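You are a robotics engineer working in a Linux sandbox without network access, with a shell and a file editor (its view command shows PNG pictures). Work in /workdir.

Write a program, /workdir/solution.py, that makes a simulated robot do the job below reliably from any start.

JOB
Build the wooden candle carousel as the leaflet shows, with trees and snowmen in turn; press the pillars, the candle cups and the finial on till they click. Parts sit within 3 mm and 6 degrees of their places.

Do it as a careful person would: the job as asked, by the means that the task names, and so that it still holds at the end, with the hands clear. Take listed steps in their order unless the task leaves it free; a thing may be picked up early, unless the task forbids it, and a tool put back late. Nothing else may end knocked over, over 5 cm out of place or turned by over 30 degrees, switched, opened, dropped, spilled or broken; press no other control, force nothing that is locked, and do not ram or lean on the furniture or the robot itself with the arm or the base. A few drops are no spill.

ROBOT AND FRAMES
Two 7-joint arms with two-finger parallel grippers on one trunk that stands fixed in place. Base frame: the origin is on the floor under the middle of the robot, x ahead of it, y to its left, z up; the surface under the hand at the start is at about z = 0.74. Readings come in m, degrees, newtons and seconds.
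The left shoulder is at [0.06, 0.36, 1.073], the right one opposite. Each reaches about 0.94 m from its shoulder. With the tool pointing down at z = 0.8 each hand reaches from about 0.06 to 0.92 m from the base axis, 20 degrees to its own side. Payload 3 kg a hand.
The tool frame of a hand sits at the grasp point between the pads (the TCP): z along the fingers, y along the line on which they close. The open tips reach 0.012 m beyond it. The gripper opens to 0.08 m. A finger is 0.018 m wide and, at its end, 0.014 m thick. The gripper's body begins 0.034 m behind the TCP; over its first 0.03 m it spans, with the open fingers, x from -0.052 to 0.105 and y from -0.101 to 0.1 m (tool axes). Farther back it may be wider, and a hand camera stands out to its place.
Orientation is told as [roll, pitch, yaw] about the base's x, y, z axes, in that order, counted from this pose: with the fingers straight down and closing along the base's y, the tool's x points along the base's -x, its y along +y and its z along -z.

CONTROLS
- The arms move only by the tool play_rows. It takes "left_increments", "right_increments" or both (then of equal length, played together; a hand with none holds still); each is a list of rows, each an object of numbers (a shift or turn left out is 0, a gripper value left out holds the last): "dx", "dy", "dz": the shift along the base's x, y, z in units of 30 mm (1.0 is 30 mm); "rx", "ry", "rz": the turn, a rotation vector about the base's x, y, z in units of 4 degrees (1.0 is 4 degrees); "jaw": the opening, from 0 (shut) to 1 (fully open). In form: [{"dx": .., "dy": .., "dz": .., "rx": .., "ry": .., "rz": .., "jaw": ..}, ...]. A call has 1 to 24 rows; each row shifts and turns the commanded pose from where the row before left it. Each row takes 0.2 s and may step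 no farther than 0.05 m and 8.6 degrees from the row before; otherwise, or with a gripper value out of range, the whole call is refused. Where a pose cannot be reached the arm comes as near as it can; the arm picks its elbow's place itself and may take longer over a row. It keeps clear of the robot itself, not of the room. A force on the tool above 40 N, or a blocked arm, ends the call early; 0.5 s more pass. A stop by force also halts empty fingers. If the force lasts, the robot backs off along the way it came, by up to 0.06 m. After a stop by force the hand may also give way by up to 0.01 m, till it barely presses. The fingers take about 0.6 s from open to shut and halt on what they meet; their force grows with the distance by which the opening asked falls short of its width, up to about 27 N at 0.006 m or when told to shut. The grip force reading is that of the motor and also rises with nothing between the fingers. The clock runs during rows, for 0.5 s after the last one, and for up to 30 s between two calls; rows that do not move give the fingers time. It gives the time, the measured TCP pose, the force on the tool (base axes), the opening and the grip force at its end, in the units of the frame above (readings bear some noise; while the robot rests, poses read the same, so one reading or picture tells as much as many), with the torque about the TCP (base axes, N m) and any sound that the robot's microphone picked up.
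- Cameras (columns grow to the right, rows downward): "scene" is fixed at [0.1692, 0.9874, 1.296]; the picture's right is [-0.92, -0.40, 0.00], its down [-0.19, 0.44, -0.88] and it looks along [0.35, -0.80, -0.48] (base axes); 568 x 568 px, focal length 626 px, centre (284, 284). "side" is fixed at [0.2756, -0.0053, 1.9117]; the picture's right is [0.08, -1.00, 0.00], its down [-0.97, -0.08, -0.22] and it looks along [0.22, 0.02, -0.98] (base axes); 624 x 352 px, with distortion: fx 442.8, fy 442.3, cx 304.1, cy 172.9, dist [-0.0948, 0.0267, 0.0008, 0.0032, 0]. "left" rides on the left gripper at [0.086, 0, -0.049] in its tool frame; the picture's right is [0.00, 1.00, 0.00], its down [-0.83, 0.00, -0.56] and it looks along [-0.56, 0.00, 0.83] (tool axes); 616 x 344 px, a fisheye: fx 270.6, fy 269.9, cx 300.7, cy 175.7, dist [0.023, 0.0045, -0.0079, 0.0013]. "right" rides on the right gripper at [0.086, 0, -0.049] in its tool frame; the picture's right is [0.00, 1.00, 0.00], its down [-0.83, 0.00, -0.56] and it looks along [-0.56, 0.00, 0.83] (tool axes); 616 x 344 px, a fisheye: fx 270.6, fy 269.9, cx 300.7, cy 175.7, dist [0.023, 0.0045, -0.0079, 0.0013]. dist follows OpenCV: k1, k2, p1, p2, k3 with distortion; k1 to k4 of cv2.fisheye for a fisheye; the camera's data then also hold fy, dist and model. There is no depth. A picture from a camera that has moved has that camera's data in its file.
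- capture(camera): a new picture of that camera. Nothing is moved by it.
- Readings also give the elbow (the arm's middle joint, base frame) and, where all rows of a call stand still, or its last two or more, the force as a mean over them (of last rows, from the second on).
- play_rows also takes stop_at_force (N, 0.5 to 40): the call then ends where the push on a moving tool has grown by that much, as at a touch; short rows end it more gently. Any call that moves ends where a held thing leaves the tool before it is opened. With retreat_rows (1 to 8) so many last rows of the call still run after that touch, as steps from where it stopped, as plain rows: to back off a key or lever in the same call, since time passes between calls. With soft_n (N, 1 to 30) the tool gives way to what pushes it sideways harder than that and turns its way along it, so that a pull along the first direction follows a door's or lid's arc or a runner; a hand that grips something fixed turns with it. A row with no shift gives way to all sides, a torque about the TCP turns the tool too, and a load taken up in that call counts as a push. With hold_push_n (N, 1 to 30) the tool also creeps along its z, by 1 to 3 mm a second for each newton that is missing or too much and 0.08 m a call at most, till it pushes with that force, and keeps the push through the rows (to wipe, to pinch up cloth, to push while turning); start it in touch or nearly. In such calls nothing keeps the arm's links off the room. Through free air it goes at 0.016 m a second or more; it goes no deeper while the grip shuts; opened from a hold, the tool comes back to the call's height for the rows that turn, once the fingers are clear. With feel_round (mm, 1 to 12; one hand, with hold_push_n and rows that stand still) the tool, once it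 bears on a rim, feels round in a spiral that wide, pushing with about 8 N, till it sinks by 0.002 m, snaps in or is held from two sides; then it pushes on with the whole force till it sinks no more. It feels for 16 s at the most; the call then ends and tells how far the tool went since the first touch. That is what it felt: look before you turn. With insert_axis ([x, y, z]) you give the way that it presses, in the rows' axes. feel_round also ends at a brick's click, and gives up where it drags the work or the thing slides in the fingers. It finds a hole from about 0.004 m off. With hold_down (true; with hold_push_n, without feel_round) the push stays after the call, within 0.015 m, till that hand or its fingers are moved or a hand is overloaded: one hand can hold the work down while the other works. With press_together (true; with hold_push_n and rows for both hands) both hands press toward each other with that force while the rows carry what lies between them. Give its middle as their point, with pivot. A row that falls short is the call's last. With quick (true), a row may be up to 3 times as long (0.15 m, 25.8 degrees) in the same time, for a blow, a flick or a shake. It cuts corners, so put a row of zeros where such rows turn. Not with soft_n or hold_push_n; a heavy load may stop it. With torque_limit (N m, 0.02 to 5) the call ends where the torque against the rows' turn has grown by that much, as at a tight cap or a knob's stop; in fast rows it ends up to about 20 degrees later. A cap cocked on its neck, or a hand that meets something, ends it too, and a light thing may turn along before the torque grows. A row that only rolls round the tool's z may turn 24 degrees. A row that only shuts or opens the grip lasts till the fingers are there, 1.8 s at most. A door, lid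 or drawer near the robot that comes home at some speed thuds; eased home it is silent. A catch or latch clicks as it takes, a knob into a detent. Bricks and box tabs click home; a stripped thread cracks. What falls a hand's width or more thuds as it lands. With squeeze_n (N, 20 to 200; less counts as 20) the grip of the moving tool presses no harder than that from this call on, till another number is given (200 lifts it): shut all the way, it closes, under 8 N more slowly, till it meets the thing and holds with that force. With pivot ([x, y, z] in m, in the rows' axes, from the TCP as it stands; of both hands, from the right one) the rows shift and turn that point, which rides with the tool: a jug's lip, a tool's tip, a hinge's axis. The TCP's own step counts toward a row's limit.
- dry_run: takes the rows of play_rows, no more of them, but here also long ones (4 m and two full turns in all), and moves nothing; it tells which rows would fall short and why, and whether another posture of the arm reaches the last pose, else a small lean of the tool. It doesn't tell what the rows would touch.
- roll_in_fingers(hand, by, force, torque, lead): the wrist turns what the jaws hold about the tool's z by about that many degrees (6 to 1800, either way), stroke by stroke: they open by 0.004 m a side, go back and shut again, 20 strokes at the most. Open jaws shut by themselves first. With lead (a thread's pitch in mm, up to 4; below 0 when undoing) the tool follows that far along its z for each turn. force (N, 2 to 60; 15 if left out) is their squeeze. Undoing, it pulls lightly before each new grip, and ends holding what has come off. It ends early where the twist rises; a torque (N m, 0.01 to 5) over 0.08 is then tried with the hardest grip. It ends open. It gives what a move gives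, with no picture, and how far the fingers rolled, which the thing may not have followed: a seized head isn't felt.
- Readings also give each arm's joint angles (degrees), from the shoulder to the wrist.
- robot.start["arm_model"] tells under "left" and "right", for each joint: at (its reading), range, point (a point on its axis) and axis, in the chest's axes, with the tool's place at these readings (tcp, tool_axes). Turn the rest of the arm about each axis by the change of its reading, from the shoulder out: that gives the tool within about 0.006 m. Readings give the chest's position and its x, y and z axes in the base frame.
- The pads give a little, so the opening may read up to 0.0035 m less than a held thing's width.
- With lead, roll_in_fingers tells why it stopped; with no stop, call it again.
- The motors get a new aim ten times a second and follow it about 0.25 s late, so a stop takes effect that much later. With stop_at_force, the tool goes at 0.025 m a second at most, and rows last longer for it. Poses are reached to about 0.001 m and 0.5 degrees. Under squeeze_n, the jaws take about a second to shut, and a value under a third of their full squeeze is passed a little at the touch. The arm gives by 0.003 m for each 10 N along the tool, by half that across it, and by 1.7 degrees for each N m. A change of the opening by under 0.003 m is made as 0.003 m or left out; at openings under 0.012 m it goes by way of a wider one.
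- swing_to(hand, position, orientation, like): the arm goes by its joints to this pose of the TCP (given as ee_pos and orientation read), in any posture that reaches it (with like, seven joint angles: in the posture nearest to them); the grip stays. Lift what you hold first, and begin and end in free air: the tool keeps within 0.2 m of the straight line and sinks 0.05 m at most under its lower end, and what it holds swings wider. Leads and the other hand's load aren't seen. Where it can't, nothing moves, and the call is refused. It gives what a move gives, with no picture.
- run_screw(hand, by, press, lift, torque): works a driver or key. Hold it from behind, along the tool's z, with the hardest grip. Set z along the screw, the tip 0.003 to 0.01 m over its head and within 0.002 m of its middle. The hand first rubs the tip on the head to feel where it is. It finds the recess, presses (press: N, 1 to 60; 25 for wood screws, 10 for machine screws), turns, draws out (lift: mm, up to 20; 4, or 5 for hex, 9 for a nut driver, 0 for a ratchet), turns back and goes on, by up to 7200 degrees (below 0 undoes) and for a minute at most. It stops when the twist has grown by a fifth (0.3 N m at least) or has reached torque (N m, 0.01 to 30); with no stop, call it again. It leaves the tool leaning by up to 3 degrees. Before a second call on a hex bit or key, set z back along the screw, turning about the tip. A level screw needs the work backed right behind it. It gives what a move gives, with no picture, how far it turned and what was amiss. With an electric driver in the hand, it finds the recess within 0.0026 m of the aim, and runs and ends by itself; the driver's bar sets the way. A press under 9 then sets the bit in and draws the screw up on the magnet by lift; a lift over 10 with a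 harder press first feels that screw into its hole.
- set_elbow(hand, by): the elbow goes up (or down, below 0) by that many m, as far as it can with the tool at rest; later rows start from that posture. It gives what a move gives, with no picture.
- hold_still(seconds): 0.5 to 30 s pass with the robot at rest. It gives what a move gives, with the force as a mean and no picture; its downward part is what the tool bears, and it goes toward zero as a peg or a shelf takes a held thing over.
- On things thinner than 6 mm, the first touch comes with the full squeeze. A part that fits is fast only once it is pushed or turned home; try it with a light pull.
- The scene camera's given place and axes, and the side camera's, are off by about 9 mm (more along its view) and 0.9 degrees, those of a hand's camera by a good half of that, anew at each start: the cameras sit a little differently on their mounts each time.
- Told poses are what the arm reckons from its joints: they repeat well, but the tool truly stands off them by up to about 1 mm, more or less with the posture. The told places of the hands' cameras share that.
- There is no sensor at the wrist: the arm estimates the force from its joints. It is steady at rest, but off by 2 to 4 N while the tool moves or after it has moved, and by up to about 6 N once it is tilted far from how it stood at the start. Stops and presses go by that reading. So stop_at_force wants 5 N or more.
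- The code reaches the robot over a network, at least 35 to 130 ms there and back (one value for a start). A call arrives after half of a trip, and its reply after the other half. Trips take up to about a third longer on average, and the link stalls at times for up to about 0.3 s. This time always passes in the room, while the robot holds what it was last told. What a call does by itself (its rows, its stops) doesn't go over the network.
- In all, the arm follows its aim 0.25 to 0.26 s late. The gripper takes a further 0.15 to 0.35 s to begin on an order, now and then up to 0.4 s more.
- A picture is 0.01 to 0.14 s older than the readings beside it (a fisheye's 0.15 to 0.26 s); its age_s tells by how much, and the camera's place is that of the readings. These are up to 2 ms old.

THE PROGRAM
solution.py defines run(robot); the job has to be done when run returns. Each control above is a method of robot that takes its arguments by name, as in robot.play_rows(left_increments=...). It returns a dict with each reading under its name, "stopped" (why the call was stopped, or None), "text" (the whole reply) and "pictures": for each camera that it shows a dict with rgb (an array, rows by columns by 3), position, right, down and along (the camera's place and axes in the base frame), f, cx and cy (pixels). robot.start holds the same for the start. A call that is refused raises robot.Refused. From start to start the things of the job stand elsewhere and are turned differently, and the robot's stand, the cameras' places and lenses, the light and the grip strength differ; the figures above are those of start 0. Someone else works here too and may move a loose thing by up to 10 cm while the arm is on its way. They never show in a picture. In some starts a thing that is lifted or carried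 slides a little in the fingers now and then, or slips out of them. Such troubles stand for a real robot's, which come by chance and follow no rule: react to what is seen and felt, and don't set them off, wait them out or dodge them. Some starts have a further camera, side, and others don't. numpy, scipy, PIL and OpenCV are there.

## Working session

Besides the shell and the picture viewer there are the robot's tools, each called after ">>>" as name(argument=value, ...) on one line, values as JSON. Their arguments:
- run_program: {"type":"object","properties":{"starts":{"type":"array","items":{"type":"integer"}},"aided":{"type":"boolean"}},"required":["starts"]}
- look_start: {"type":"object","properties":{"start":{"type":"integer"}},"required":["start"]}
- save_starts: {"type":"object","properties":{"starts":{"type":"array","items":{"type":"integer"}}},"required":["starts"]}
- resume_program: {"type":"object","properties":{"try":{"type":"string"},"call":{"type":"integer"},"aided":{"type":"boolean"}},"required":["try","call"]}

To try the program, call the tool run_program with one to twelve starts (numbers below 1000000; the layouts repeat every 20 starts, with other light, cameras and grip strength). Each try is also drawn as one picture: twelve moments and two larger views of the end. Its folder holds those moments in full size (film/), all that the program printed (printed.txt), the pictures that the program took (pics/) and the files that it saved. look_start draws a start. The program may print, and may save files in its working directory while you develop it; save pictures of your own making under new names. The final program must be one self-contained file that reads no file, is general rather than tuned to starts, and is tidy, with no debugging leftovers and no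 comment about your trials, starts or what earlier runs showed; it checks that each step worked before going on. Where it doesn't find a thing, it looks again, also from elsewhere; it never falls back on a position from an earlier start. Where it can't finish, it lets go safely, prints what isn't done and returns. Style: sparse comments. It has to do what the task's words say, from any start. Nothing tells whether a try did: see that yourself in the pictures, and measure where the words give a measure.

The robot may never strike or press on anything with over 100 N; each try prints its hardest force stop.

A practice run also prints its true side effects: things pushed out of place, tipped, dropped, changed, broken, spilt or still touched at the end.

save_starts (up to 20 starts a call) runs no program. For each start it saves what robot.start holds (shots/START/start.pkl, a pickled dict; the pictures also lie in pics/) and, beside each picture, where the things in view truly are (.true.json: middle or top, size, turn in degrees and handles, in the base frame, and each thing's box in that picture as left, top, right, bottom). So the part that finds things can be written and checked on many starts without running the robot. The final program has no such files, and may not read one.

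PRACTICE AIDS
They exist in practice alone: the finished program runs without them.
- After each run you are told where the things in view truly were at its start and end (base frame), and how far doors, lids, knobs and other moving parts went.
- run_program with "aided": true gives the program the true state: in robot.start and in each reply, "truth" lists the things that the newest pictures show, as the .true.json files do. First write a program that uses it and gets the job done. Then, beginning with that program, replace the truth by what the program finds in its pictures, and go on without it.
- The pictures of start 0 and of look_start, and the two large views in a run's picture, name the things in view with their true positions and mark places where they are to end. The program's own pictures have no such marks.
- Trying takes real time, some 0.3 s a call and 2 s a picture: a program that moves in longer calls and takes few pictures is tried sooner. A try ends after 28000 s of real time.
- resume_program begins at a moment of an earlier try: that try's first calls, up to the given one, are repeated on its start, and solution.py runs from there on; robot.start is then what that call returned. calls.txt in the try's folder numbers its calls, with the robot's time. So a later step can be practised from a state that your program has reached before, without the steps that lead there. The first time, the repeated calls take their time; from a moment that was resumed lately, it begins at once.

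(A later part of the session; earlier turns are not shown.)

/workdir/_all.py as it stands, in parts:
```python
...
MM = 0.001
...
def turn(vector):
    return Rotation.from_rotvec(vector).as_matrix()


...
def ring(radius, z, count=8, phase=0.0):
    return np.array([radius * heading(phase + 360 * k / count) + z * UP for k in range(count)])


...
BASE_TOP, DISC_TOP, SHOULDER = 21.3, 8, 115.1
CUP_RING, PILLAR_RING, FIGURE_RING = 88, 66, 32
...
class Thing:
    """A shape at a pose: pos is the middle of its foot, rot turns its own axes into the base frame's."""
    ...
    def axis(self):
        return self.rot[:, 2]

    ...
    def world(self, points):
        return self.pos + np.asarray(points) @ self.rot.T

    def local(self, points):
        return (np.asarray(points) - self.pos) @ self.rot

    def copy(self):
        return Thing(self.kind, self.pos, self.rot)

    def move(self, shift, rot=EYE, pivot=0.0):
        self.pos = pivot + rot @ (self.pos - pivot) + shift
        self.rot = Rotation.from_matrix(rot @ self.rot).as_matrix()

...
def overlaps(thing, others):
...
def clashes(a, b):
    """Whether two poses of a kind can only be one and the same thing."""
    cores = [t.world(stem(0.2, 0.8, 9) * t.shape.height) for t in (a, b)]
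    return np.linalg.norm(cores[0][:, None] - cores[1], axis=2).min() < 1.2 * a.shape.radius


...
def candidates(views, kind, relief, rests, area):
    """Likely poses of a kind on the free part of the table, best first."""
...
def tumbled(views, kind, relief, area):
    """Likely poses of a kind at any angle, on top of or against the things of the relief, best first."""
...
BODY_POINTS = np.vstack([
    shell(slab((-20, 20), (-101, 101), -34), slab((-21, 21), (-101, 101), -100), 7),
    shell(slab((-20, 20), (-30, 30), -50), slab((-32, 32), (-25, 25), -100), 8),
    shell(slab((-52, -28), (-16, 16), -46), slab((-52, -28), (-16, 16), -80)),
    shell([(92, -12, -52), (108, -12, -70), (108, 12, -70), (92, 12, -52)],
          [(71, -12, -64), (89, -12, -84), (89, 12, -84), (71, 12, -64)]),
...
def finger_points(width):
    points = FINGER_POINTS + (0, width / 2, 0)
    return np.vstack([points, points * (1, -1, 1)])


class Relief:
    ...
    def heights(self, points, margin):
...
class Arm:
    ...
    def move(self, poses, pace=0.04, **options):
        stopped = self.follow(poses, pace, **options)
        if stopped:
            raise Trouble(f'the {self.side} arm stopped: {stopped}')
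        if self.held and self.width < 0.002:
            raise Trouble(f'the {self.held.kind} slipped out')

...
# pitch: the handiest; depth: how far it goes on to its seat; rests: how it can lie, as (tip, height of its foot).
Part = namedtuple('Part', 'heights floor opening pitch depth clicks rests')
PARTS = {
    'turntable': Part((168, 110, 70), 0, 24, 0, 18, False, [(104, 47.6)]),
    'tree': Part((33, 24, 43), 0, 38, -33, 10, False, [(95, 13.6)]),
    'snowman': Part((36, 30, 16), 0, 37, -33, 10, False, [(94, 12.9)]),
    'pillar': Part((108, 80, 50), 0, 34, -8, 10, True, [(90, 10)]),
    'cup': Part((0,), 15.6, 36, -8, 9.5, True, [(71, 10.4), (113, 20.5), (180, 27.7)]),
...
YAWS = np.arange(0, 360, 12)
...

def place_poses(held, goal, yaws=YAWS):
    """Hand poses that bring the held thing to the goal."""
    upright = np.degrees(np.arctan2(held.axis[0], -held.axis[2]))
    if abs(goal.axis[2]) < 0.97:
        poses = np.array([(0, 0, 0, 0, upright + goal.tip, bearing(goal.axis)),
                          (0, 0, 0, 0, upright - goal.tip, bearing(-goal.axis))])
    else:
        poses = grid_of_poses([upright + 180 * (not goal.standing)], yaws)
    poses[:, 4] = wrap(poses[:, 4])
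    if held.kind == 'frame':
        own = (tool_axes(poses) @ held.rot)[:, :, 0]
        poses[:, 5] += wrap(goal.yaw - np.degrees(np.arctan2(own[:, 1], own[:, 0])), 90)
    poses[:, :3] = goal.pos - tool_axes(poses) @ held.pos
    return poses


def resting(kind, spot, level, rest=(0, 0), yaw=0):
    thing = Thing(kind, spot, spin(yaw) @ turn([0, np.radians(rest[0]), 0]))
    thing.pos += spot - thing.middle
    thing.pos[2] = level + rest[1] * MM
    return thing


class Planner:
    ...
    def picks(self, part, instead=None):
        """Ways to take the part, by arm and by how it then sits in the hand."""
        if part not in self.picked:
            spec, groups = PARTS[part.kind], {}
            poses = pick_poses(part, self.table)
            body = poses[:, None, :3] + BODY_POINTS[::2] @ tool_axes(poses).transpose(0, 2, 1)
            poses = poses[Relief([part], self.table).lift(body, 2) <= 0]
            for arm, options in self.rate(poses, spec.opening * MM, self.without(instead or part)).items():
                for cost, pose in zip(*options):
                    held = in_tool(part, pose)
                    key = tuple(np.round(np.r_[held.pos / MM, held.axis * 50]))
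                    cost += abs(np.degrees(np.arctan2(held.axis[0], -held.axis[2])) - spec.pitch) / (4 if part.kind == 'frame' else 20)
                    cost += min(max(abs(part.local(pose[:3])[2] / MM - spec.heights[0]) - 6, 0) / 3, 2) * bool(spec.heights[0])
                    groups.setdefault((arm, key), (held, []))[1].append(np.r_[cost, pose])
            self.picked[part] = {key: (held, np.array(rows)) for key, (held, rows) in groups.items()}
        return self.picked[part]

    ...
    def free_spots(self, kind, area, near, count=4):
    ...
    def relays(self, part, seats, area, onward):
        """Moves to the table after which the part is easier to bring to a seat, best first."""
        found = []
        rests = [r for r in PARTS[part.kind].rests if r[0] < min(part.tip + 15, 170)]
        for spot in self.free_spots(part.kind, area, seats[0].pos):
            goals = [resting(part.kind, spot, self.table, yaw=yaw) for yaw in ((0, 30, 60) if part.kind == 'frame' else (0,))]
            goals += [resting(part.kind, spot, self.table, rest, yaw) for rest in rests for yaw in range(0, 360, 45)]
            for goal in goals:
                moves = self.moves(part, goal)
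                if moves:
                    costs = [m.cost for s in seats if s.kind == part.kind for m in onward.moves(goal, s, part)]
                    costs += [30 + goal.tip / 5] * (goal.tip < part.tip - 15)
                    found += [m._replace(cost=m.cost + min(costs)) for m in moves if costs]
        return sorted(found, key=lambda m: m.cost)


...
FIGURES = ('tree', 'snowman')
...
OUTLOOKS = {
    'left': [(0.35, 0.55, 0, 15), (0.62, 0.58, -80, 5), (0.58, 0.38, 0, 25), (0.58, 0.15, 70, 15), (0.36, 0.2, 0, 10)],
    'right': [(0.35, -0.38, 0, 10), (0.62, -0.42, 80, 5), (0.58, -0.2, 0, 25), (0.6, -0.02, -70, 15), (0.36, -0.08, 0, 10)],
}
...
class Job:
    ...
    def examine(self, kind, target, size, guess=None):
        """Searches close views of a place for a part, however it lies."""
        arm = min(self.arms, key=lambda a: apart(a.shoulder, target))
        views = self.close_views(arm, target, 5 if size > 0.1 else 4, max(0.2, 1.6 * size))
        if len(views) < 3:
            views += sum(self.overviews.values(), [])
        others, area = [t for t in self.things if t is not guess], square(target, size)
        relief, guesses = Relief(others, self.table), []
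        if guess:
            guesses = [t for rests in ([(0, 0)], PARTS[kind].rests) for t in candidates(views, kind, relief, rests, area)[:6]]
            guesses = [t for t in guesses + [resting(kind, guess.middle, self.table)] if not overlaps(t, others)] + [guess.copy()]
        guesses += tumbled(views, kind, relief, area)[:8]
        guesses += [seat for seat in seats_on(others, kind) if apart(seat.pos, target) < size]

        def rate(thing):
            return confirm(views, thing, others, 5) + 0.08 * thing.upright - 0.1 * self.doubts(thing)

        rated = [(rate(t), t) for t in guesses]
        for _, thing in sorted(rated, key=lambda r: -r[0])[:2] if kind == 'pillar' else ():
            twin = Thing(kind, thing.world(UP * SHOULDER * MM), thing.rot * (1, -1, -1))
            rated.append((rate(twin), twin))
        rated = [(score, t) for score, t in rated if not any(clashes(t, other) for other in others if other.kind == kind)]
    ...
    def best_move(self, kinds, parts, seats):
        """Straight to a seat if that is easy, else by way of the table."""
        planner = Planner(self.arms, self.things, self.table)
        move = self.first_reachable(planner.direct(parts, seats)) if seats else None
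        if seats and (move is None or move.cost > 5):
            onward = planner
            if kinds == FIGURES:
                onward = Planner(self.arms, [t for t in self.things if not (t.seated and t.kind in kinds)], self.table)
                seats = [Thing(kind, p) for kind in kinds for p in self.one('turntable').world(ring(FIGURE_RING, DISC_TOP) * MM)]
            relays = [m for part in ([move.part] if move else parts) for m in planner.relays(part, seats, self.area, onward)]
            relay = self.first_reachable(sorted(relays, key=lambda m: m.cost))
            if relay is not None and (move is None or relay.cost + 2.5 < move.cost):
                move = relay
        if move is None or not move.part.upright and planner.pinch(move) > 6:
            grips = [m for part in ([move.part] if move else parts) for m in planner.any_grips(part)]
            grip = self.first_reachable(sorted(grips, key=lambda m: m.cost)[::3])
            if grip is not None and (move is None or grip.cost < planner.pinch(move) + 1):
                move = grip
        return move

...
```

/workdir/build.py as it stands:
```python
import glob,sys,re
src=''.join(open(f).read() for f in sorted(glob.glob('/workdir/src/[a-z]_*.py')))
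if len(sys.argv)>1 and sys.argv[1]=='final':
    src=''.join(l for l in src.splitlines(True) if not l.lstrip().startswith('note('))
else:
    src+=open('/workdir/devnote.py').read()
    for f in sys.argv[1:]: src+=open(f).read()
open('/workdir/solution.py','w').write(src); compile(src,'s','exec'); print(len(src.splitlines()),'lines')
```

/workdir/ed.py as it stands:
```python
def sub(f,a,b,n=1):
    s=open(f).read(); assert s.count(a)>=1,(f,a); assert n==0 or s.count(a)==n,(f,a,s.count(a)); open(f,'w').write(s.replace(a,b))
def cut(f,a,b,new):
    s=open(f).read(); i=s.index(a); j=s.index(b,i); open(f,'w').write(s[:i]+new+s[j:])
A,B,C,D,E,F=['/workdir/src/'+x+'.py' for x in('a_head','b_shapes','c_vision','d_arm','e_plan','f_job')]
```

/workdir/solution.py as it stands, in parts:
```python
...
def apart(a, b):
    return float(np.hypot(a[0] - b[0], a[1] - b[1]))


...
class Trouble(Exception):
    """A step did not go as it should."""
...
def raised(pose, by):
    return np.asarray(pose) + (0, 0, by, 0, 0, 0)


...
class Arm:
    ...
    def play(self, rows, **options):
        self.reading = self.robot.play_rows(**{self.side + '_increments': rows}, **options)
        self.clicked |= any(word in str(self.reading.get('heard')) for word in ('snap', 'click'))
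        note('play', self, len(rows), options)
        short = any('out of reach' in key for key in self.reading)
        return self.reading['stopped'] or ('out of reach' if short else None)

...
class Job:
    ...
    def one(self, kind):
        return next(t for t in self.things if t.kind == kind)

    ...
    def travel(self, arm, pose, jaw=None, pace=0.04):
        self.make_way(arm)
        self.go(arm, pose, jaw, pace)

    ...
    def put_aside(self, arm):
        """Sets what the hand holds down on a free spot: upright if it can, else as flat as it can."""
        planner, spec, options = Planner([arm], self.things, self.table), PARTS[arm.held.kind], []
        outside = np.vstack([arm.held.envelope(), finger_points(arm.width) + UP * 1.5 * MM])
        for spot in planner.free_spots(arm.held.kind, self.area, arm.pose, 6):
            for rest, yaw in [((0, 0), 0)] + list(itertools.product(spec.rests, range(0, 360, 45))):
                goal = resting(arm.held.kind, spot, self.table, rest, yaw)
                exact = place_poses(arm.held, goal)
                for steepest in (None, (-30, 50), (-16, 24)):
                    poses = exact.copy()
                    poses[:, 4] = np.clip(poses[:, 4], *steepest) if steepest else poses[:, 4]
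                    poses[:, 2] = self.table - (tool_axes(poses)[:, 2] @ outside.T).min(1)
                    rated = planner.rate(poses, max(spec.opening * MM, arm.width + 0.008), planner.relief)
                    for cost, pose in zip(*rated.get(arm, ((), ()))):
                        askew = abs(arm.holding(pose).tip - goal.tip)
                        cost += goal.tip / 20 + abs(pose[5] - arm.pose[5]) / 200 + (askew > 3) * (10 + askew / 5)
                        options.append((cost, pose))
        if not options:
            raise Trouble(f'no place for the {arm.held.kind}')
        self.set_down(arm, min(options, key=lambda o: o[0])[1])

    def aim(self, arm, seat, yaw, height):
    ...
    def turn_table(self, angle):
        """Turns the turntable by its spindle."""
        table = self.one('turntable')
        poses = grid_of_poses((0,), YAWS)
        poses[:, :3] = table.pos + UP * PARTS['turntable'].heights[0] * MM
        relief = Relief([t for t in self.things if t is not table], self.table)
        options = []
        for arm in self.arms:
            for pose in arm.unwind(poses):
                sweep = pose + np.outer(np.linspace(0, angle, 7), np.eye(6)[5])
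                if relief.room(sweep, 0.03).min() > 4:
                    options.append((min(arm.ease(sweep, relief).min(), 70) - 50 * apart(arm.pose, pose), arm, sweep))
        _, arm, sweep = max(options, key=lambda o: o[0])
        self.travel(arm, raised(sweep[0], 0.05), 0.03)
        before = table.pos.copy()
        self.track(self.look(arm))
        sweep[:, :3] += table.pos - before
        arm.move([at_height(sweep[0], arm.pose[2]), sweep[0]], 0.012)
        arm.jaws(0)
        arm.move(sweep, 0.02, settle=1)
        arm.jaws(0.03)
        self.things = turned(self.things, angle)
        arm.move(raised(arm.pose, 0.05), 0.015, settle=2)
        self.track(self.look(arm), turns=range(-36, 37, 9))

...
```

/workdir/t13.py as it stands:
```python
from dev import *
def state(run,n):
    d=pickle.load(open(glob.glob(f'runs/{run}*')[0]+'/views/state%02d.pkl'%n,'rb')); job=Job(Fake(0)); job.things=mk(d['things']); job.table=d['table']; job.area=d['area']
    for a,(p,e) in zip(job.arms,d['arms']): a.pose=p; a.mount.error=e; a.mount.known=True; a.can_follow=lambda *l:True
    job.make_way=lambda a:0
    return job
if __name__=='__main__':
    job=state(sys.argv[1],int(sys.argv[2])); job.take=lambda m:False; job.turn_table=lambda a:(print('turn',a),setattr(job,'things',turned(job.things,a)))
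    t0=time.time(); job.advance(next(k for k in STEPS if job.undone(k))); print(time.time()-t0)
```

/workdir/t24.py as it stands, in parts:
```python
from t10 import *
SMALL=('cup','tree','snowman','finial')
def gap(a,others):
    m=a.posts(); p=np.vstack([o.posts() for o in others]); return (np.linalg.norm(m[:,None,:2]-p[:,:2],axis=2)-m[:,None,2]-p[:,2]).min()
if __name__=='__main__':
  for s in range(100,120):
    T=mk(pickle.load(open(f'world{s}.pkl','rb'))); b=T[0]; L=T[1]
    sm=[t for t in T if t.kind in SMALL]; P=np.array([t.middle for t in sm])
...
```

```bash
cd /workdir && python3 - <<'E'
from ed import *
sub(F,'''        _, arm, sweep = max(options, key=lambda o: o[0])
        self.travel(arm, raised(sweep[0], 0.05), 0.03)''','''        if not options:
            return
        _, arm, sweep = max(options, key=lambda o: o[0])
        self.travel(arm, raised(sweep[0], 0.05), 0.03)''')
sub(F,'''                        options.append((cost, pose))
''','''                        options.append((cost + 40 * max(0.23 - apart(spot, self.one('base').pos), 0), pose))
''')
sub(D,'''        self.reading = self.robot.play_rows(**{self.side + '_increments': rows}, **options)
''','''        try:
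            self.reading = self.robot.play_rows(**{self.side + '_increments': rows}, **options)
        except self.robot.Refused as refusal:
            raise Trouble(f'the {self.side} arm refuses: {refusal}')
''')
E
python3 build.py final; python3 -m pyflakes solution.py 2>&1 | head; awk 'length>120{print FILENAME": "FNR": "length}' src/*.py | wc -l;  awk 'length>120 && $0 !~ /^ *note\(/{print FILENAME":"FNR": "$0}' src/*.py
```

```text
1919 lines
python3.13: No module named pyflakes
22
src/c_vision.py:22: FINGER = np.array([(x, y, z) for x in (-10, 10) for y, z in ((0, 12), (14, 12), (0, -7), (20, -8), (16, -36), (36, -36))]) * MM
src/c_vision.py:168:         spread, done = np.r_[spread, leeway], np.r_[done, np.hstack([mount.error] + [v.arm_error for v in views]) / leeway]
src/c_vision.py:186:                 block += [-gain @ view.told_axes.T, np.cross(points - view.eye, gain) @ view.axes.T, np.kron(own, -gain)]
src/c_vision.py:196:             change = np.linalg.solve(slope.T @ (slope * w[:, None]) + np.eye(len(spread)), slope.T @ (w * offset) - done)
src/d_arm.py:50:     np.vstack([ring(r, z, 44) for r, z in ((38, -100), (45, -103), (48, -112), (50, -122), (50, -134), (50, -148))]) * MM,
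src/d_arm.py:75:                 cv2.circle(image, (round(y * 4), round(x * 4)), round((r + margin) * 4), 10 * (top + margin), -1, shift=2)
src/d_arm.py:77:         i, j = (np.clip((points[..., k] - self.LOW[k]) / MM + 0.5, 0, self.SIZE[k] - 1).astype(np.int32) for k in (0, 1))
src/d_arm.py:87:         body, fingers = (np.float32(poses[:, None, :3]) + np.float32(p) @ axes for p in (BODY_POINTS, finger_points(width)))
src/e_plan.py:3: # heights: where to grip it along its axis, best first; floor: how low the fingertips may reach on it; opening: to pass over it;
src/e_plan.py:114:                     cost += abs(np.degrees(np.arctan2(held.axis[0], -held.axis[2])) - spec.pitch) / (4 if part.kind == 'frame' else 20)
src/e_plan.py:115:                     cost += min(max(abs(part.local(pose[:3])[2] / MM - spec.heights[0]) - 6, 0) / 3, 2) * bool(spec.heights[0])
src/e_plan.py:190:             goals = [resting(part.kind, spot, self.table, yaw=yaw) for yaw in ((0, 30, 60) if part.kind == 'frame' else (0,))]
src/f_job.py:5: SEARCH_ORDER = ('base', 'leaflet', 'rack', 'turntable', 'fan', 'frame', 'pillar', 'cup', 'candle', 'tree', 'snowman', 'finial')
src/f_job.py:11:     'right': [(0.35, -0.38, 0, 10), (0.62, -0.42, 80, 5), (0.58, -0.2, 0, 25), (0.6, -0.02, -70, 15), (0.36, -0.08, 0, 10)],
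src/f_job.py:286:             guesses = [t for rests in ([(0, 0)], PARTS[kind].rests) for t in candidates(views, kind, relief, rests, area)[:6]]
src/f_job.py:287:             guesses = [t for t in guesses + [resting(kind, guess.middle, self.table)] if not overlaps(t, others)] + [guess.copy()]
src/f_job.py:298:         rated = [(score, t) for score, t in rated if not any(clashes(t, other) for other in others if other.kind == kind)]
src/f_job.py:333:             thing.move(part.axis * up * MM, turn(across * np.radians(lean)) @ turn(part.axis * np.radians(twist)), view.tcp)
src/f_job.py:601:         for start, shift, angle in itertools.product(starts, (0, 0.02, 0.04, 0.07, 0.1), (0, -14, 14, -26, 26, -45, 45)):
src/f_job.py:659:                 seats = [Thing(kind, p) for kind in kinds for p in self.one('turntable').world(ring(FIGURE_RING, DISC_TOP) * MM)]
src/f_job.py:660:             relays = [m for part in ([move.part] if move else parts) for m in planner.relays(part, seats, self.area, onward)]
```

```bash
cd /workdir && python3 - <<'E'
from ed import *
sub(C,"FINGER = np.array([(x, y, z) for x in (-10, 10) for y, z in ((0, 12), (14, 12), (0, -7), (20, -8), (16, -36), (36, -36))]) * MM",
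"FINGER = MM * np.array([(x, y, z) for x in (-10, 10)\n                        for y, z in ((0, 12), (14, 12), (0, -7), (20, -8), (16, -36), (36, -36))])")
sub(C,"        spread, done = np.r_[spread, leeway], np.r_[done, np.hstack([mount.error] + [v.arm_error for v in views]) / leeway]\n",
"        errors = np.hstack([mount.error] + [view.arm_error for view in views])\n        spread, done = np.r_[spread, leeway], np.r_[done, errors / leeway]\n")
sub(C,"np.cross(points - view.eye, gain) @ view.axes.T, np.kron(own, -gain)]","np.cross(points - view.eye, gain) @ view.axes.T,\n                          np.kron(own, -gain)]")
sub(C,"            change = np.linalg.solve(slope.T @ (slope * w[:, None]) + np.eye(len(spread)), slope.T @ (w * offset) - done)\n",
"            normal = slope.T @ (slope * w[:, None]) + np.eye(len(spread))\n            change = np.linalg.solve(normal, slope.T @ (w * offset) - done)\n")
sub(D,"    np.vstack([ring(r, z, 44) for r, z in ((38, -100), (45, -103), (48, -112), (50, -122), (50, -134), (50, -148))]) * MM,",
"    *(ring(r, -z, 44) * MM for r, z in ((38, 100), (45, 103), (48, 112), (50, 122), (50, 134), (50, 148))),")
sub(D,"                cv2.circle(image, (round(y * 4), round(x * 4)), round((r + margin) * 4), 10 * (top + margin), -1, shift=2)\n",
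"                centre = round(y * 4), round(x * 4)\n                cv2.circle(image, centre, round((r + margin) * 4), 10 * (top + margin), -1, shift=2)\n")
sub(D,"0, self.SIZE[k] - 1).astype(np.int32) for k in (0, 1))","0, self.SIZE[k] - 1).astype(np.int32)\n                for k in (0, 1))")
sub(D,"@ axes for p in (BODY_POINTS, finger_points(width)))","@ axes\n                         for p in (BODY_POINTS, finger_points(width)))")
cut(E,"# heights: where to grip","Part = namedtuple","""# heights: where to grip it along its axis, best first; floor: how low the fingertips may reach on it;
# opening: to pass over it; pitch: the handiest; depth: how far it goes on to its seat;
# rests: how it can lie, as (tip, height of its foot).
""")
cut(E,"                    cost += abs(np.degrees(np.arctan2(held.axis[0]","                    groups.setdefault","""                    cost += abs(upright_pitch(held) - spec.pitch) / (4 if part.kind == 'frame' else 20)
                    if spec.heights[0]:
                        cost += np.clip((abs(part.local(pose[:3])[2] / MM - spec.heights[0]) - 6) / 3, 0, 2)
""")
sub(E,'''def place_poses(held, goal, yaws=YAWS):
    """Hand poses that bring the held thing to the goal."""
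    upright = np.degrees(np.arctan2(held.axis[0], -held.axis[2]))
''','''def upright_pitch(held):
    return np.degrees(np.arctan2(held.axis[0], -held.axis[2]))


def place_poses(held, goal, yaws=YAWS):
    """Hand poses that bring the held thing to the goal."""
    upright = upright_pitch(held)
''')
sub(E,"""        for spot in self.free_spots(part.kind, area, seats[0].pos):
            goals = [resting(part.kind, spot, self.table, yaw=yaw) for yaw in ((0, 30, 60) if part.kind == 'frame' else (0,))]
""","""        yaws = (0, 30, 60) if part.kind == 'frame' else (0,)
        for spot in self.free_spots(part.kind, area, seats[0].pos):
            goals = [resting(part.kind, spot, self.table, yaw=yaw) for yaw in yaws]
""")
sub(F,"'pillar', 'cup', 'candle', 'tree', 'snowman', 'finial')\nTURNING","'pillar', 'cup', 'candle', *FIGURES, 'finial')\nTURNING")
sub(F,"(0.6, -0.02, -70, 15), (0.36, -0.08, 0, 10)],","(0.6, -0.02, -70, 15),\n              (0.36, -0.08, 0, 10)],")
sub(F,"(0.58, 0.15, 70, 15), (0.36, 0.2, 0, 10)],","(0.58, 0.15, 70, 15),\n             (0.36, 0.2, 0, 10)],")
cut(F,"        if guess:\n            guesses = [t for rests","        guesses += tumbled(","""        if guess:
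            for rests in [(0, 0)], PARTS[kind].rests:
                guesses += candidates(views, kind, relief, rests, area)[:6]
            guesses.append(resting(kind, guess.middle, self.table))
            guesses = [t for t in guesses if not overlaps(t, others)] + [guess.copy()]
""")
sub(F,"        rated = [(score, t) for score, t in rated if not any(clashes(t, other) for other in others if other.kind == kind)]\n",
"        rated = [(score, t) for score, t in rated if not any(o.kind == kind and clashes(t, o) for o in others)]\n")
sub(F,"            thing.move(part.axis * up * MM, turn(across * np.radians(lean)) @ turn(part.axis * np.radians(twist)), view.tcp)\n",
"            rot = turn(across * np.radians(lean)) @ turn(part.axis * np.radians(twist))\n            thing.move(part.axis * up * MM, rot, view.tcp)\n")
sub(F,"        for start, shift, angle in itertools.product(starts, (0, 0.02, 0.04, 0.07, 0.1), (0, -14, 14, -26, 26, -45, 45)):\n",
"        shifts, angles = (0, 0.02, 0.04, 0.07, 0.1), (0, -14, 14, -26, 26, -45, 45)\n        for start, shift, angle in itertools.product(starts, shifts, angles):\n")
cut(F,"                seats = [Thing(kind, p) for kind in kinds for p in self.one","            relay = self.first_reachable","""                spots = self.one('turntable').world(ring(FIGURE_RING, DISC_TOP) * MM)
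                seats = [Thing(kind, spot) for kind in kinds for spot in spots]
            relays = [m for part in ([move.part] if move else parts)
                      for m in planner.relays(part, seats, self.area, onward)]
""")
E
awk 'length>120 && $0 !~ /^ *note\(/{print FILENAME":"FNR": "$0}' src/*.py; python3 build.py; NOTE=off timeout 500 python3 t10.py 100 101 2>&1 | tail -8 | cut -c1-300
```

```text
2008 lines
         ~~~~~~~~~~~^^^^^^^
  File "/workdir/_all.py", line 1915, in advance
    self.relay(move.arm, move.goal, move.place[5])
    ~~~~~~~~~~^^^^^^^^^^^^^^^^^^^^^^^^^^^^^^^^^^^^
  File "/workdir/_all.py", line 1631, in relay
    self.set_down(arm, poses[np.abs(poses[:, 5] - yaw).argmin()])
    ~~~~~~~~~~~~~^^^^^^^^^^^^^^^^^^^^^^^^^^^^^^^^^^^^^^^^^^^^^^^^
TypeError: sim.<locals>.set_down() missing 1 required positional argument: 'place'
```

```bash
cd /workdir && grep -n "set_down\|put_aside" t10.py t25.py t13.py
```

```text
t10.py:14:    def set_down(arm,goal,place): job.things.append(goal.copy()); out[-1]='>'+out[-1]; arm.held=None; arm.pose=arm.park.copy()
t10.py:18:    job.take,job.fit,job.set_down,job.turn_table,job.slide_base=take,fit,set_down,tt,sb
```

```bash
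cd /workdir && sed -i 's/job.take,job.fit,job.set_down,job.turn_table/job.take,job.fit,job.relay,job.turn_table/' t10.py && NOTE=off timeout 500 python3 t10.py 100 101 2>&1 | tail -8 | cut -c1-300; python3 build.py
```

```text
100 ok 28s >snoR2 finL6
101 ok 23s >finR4
2008 lines
```

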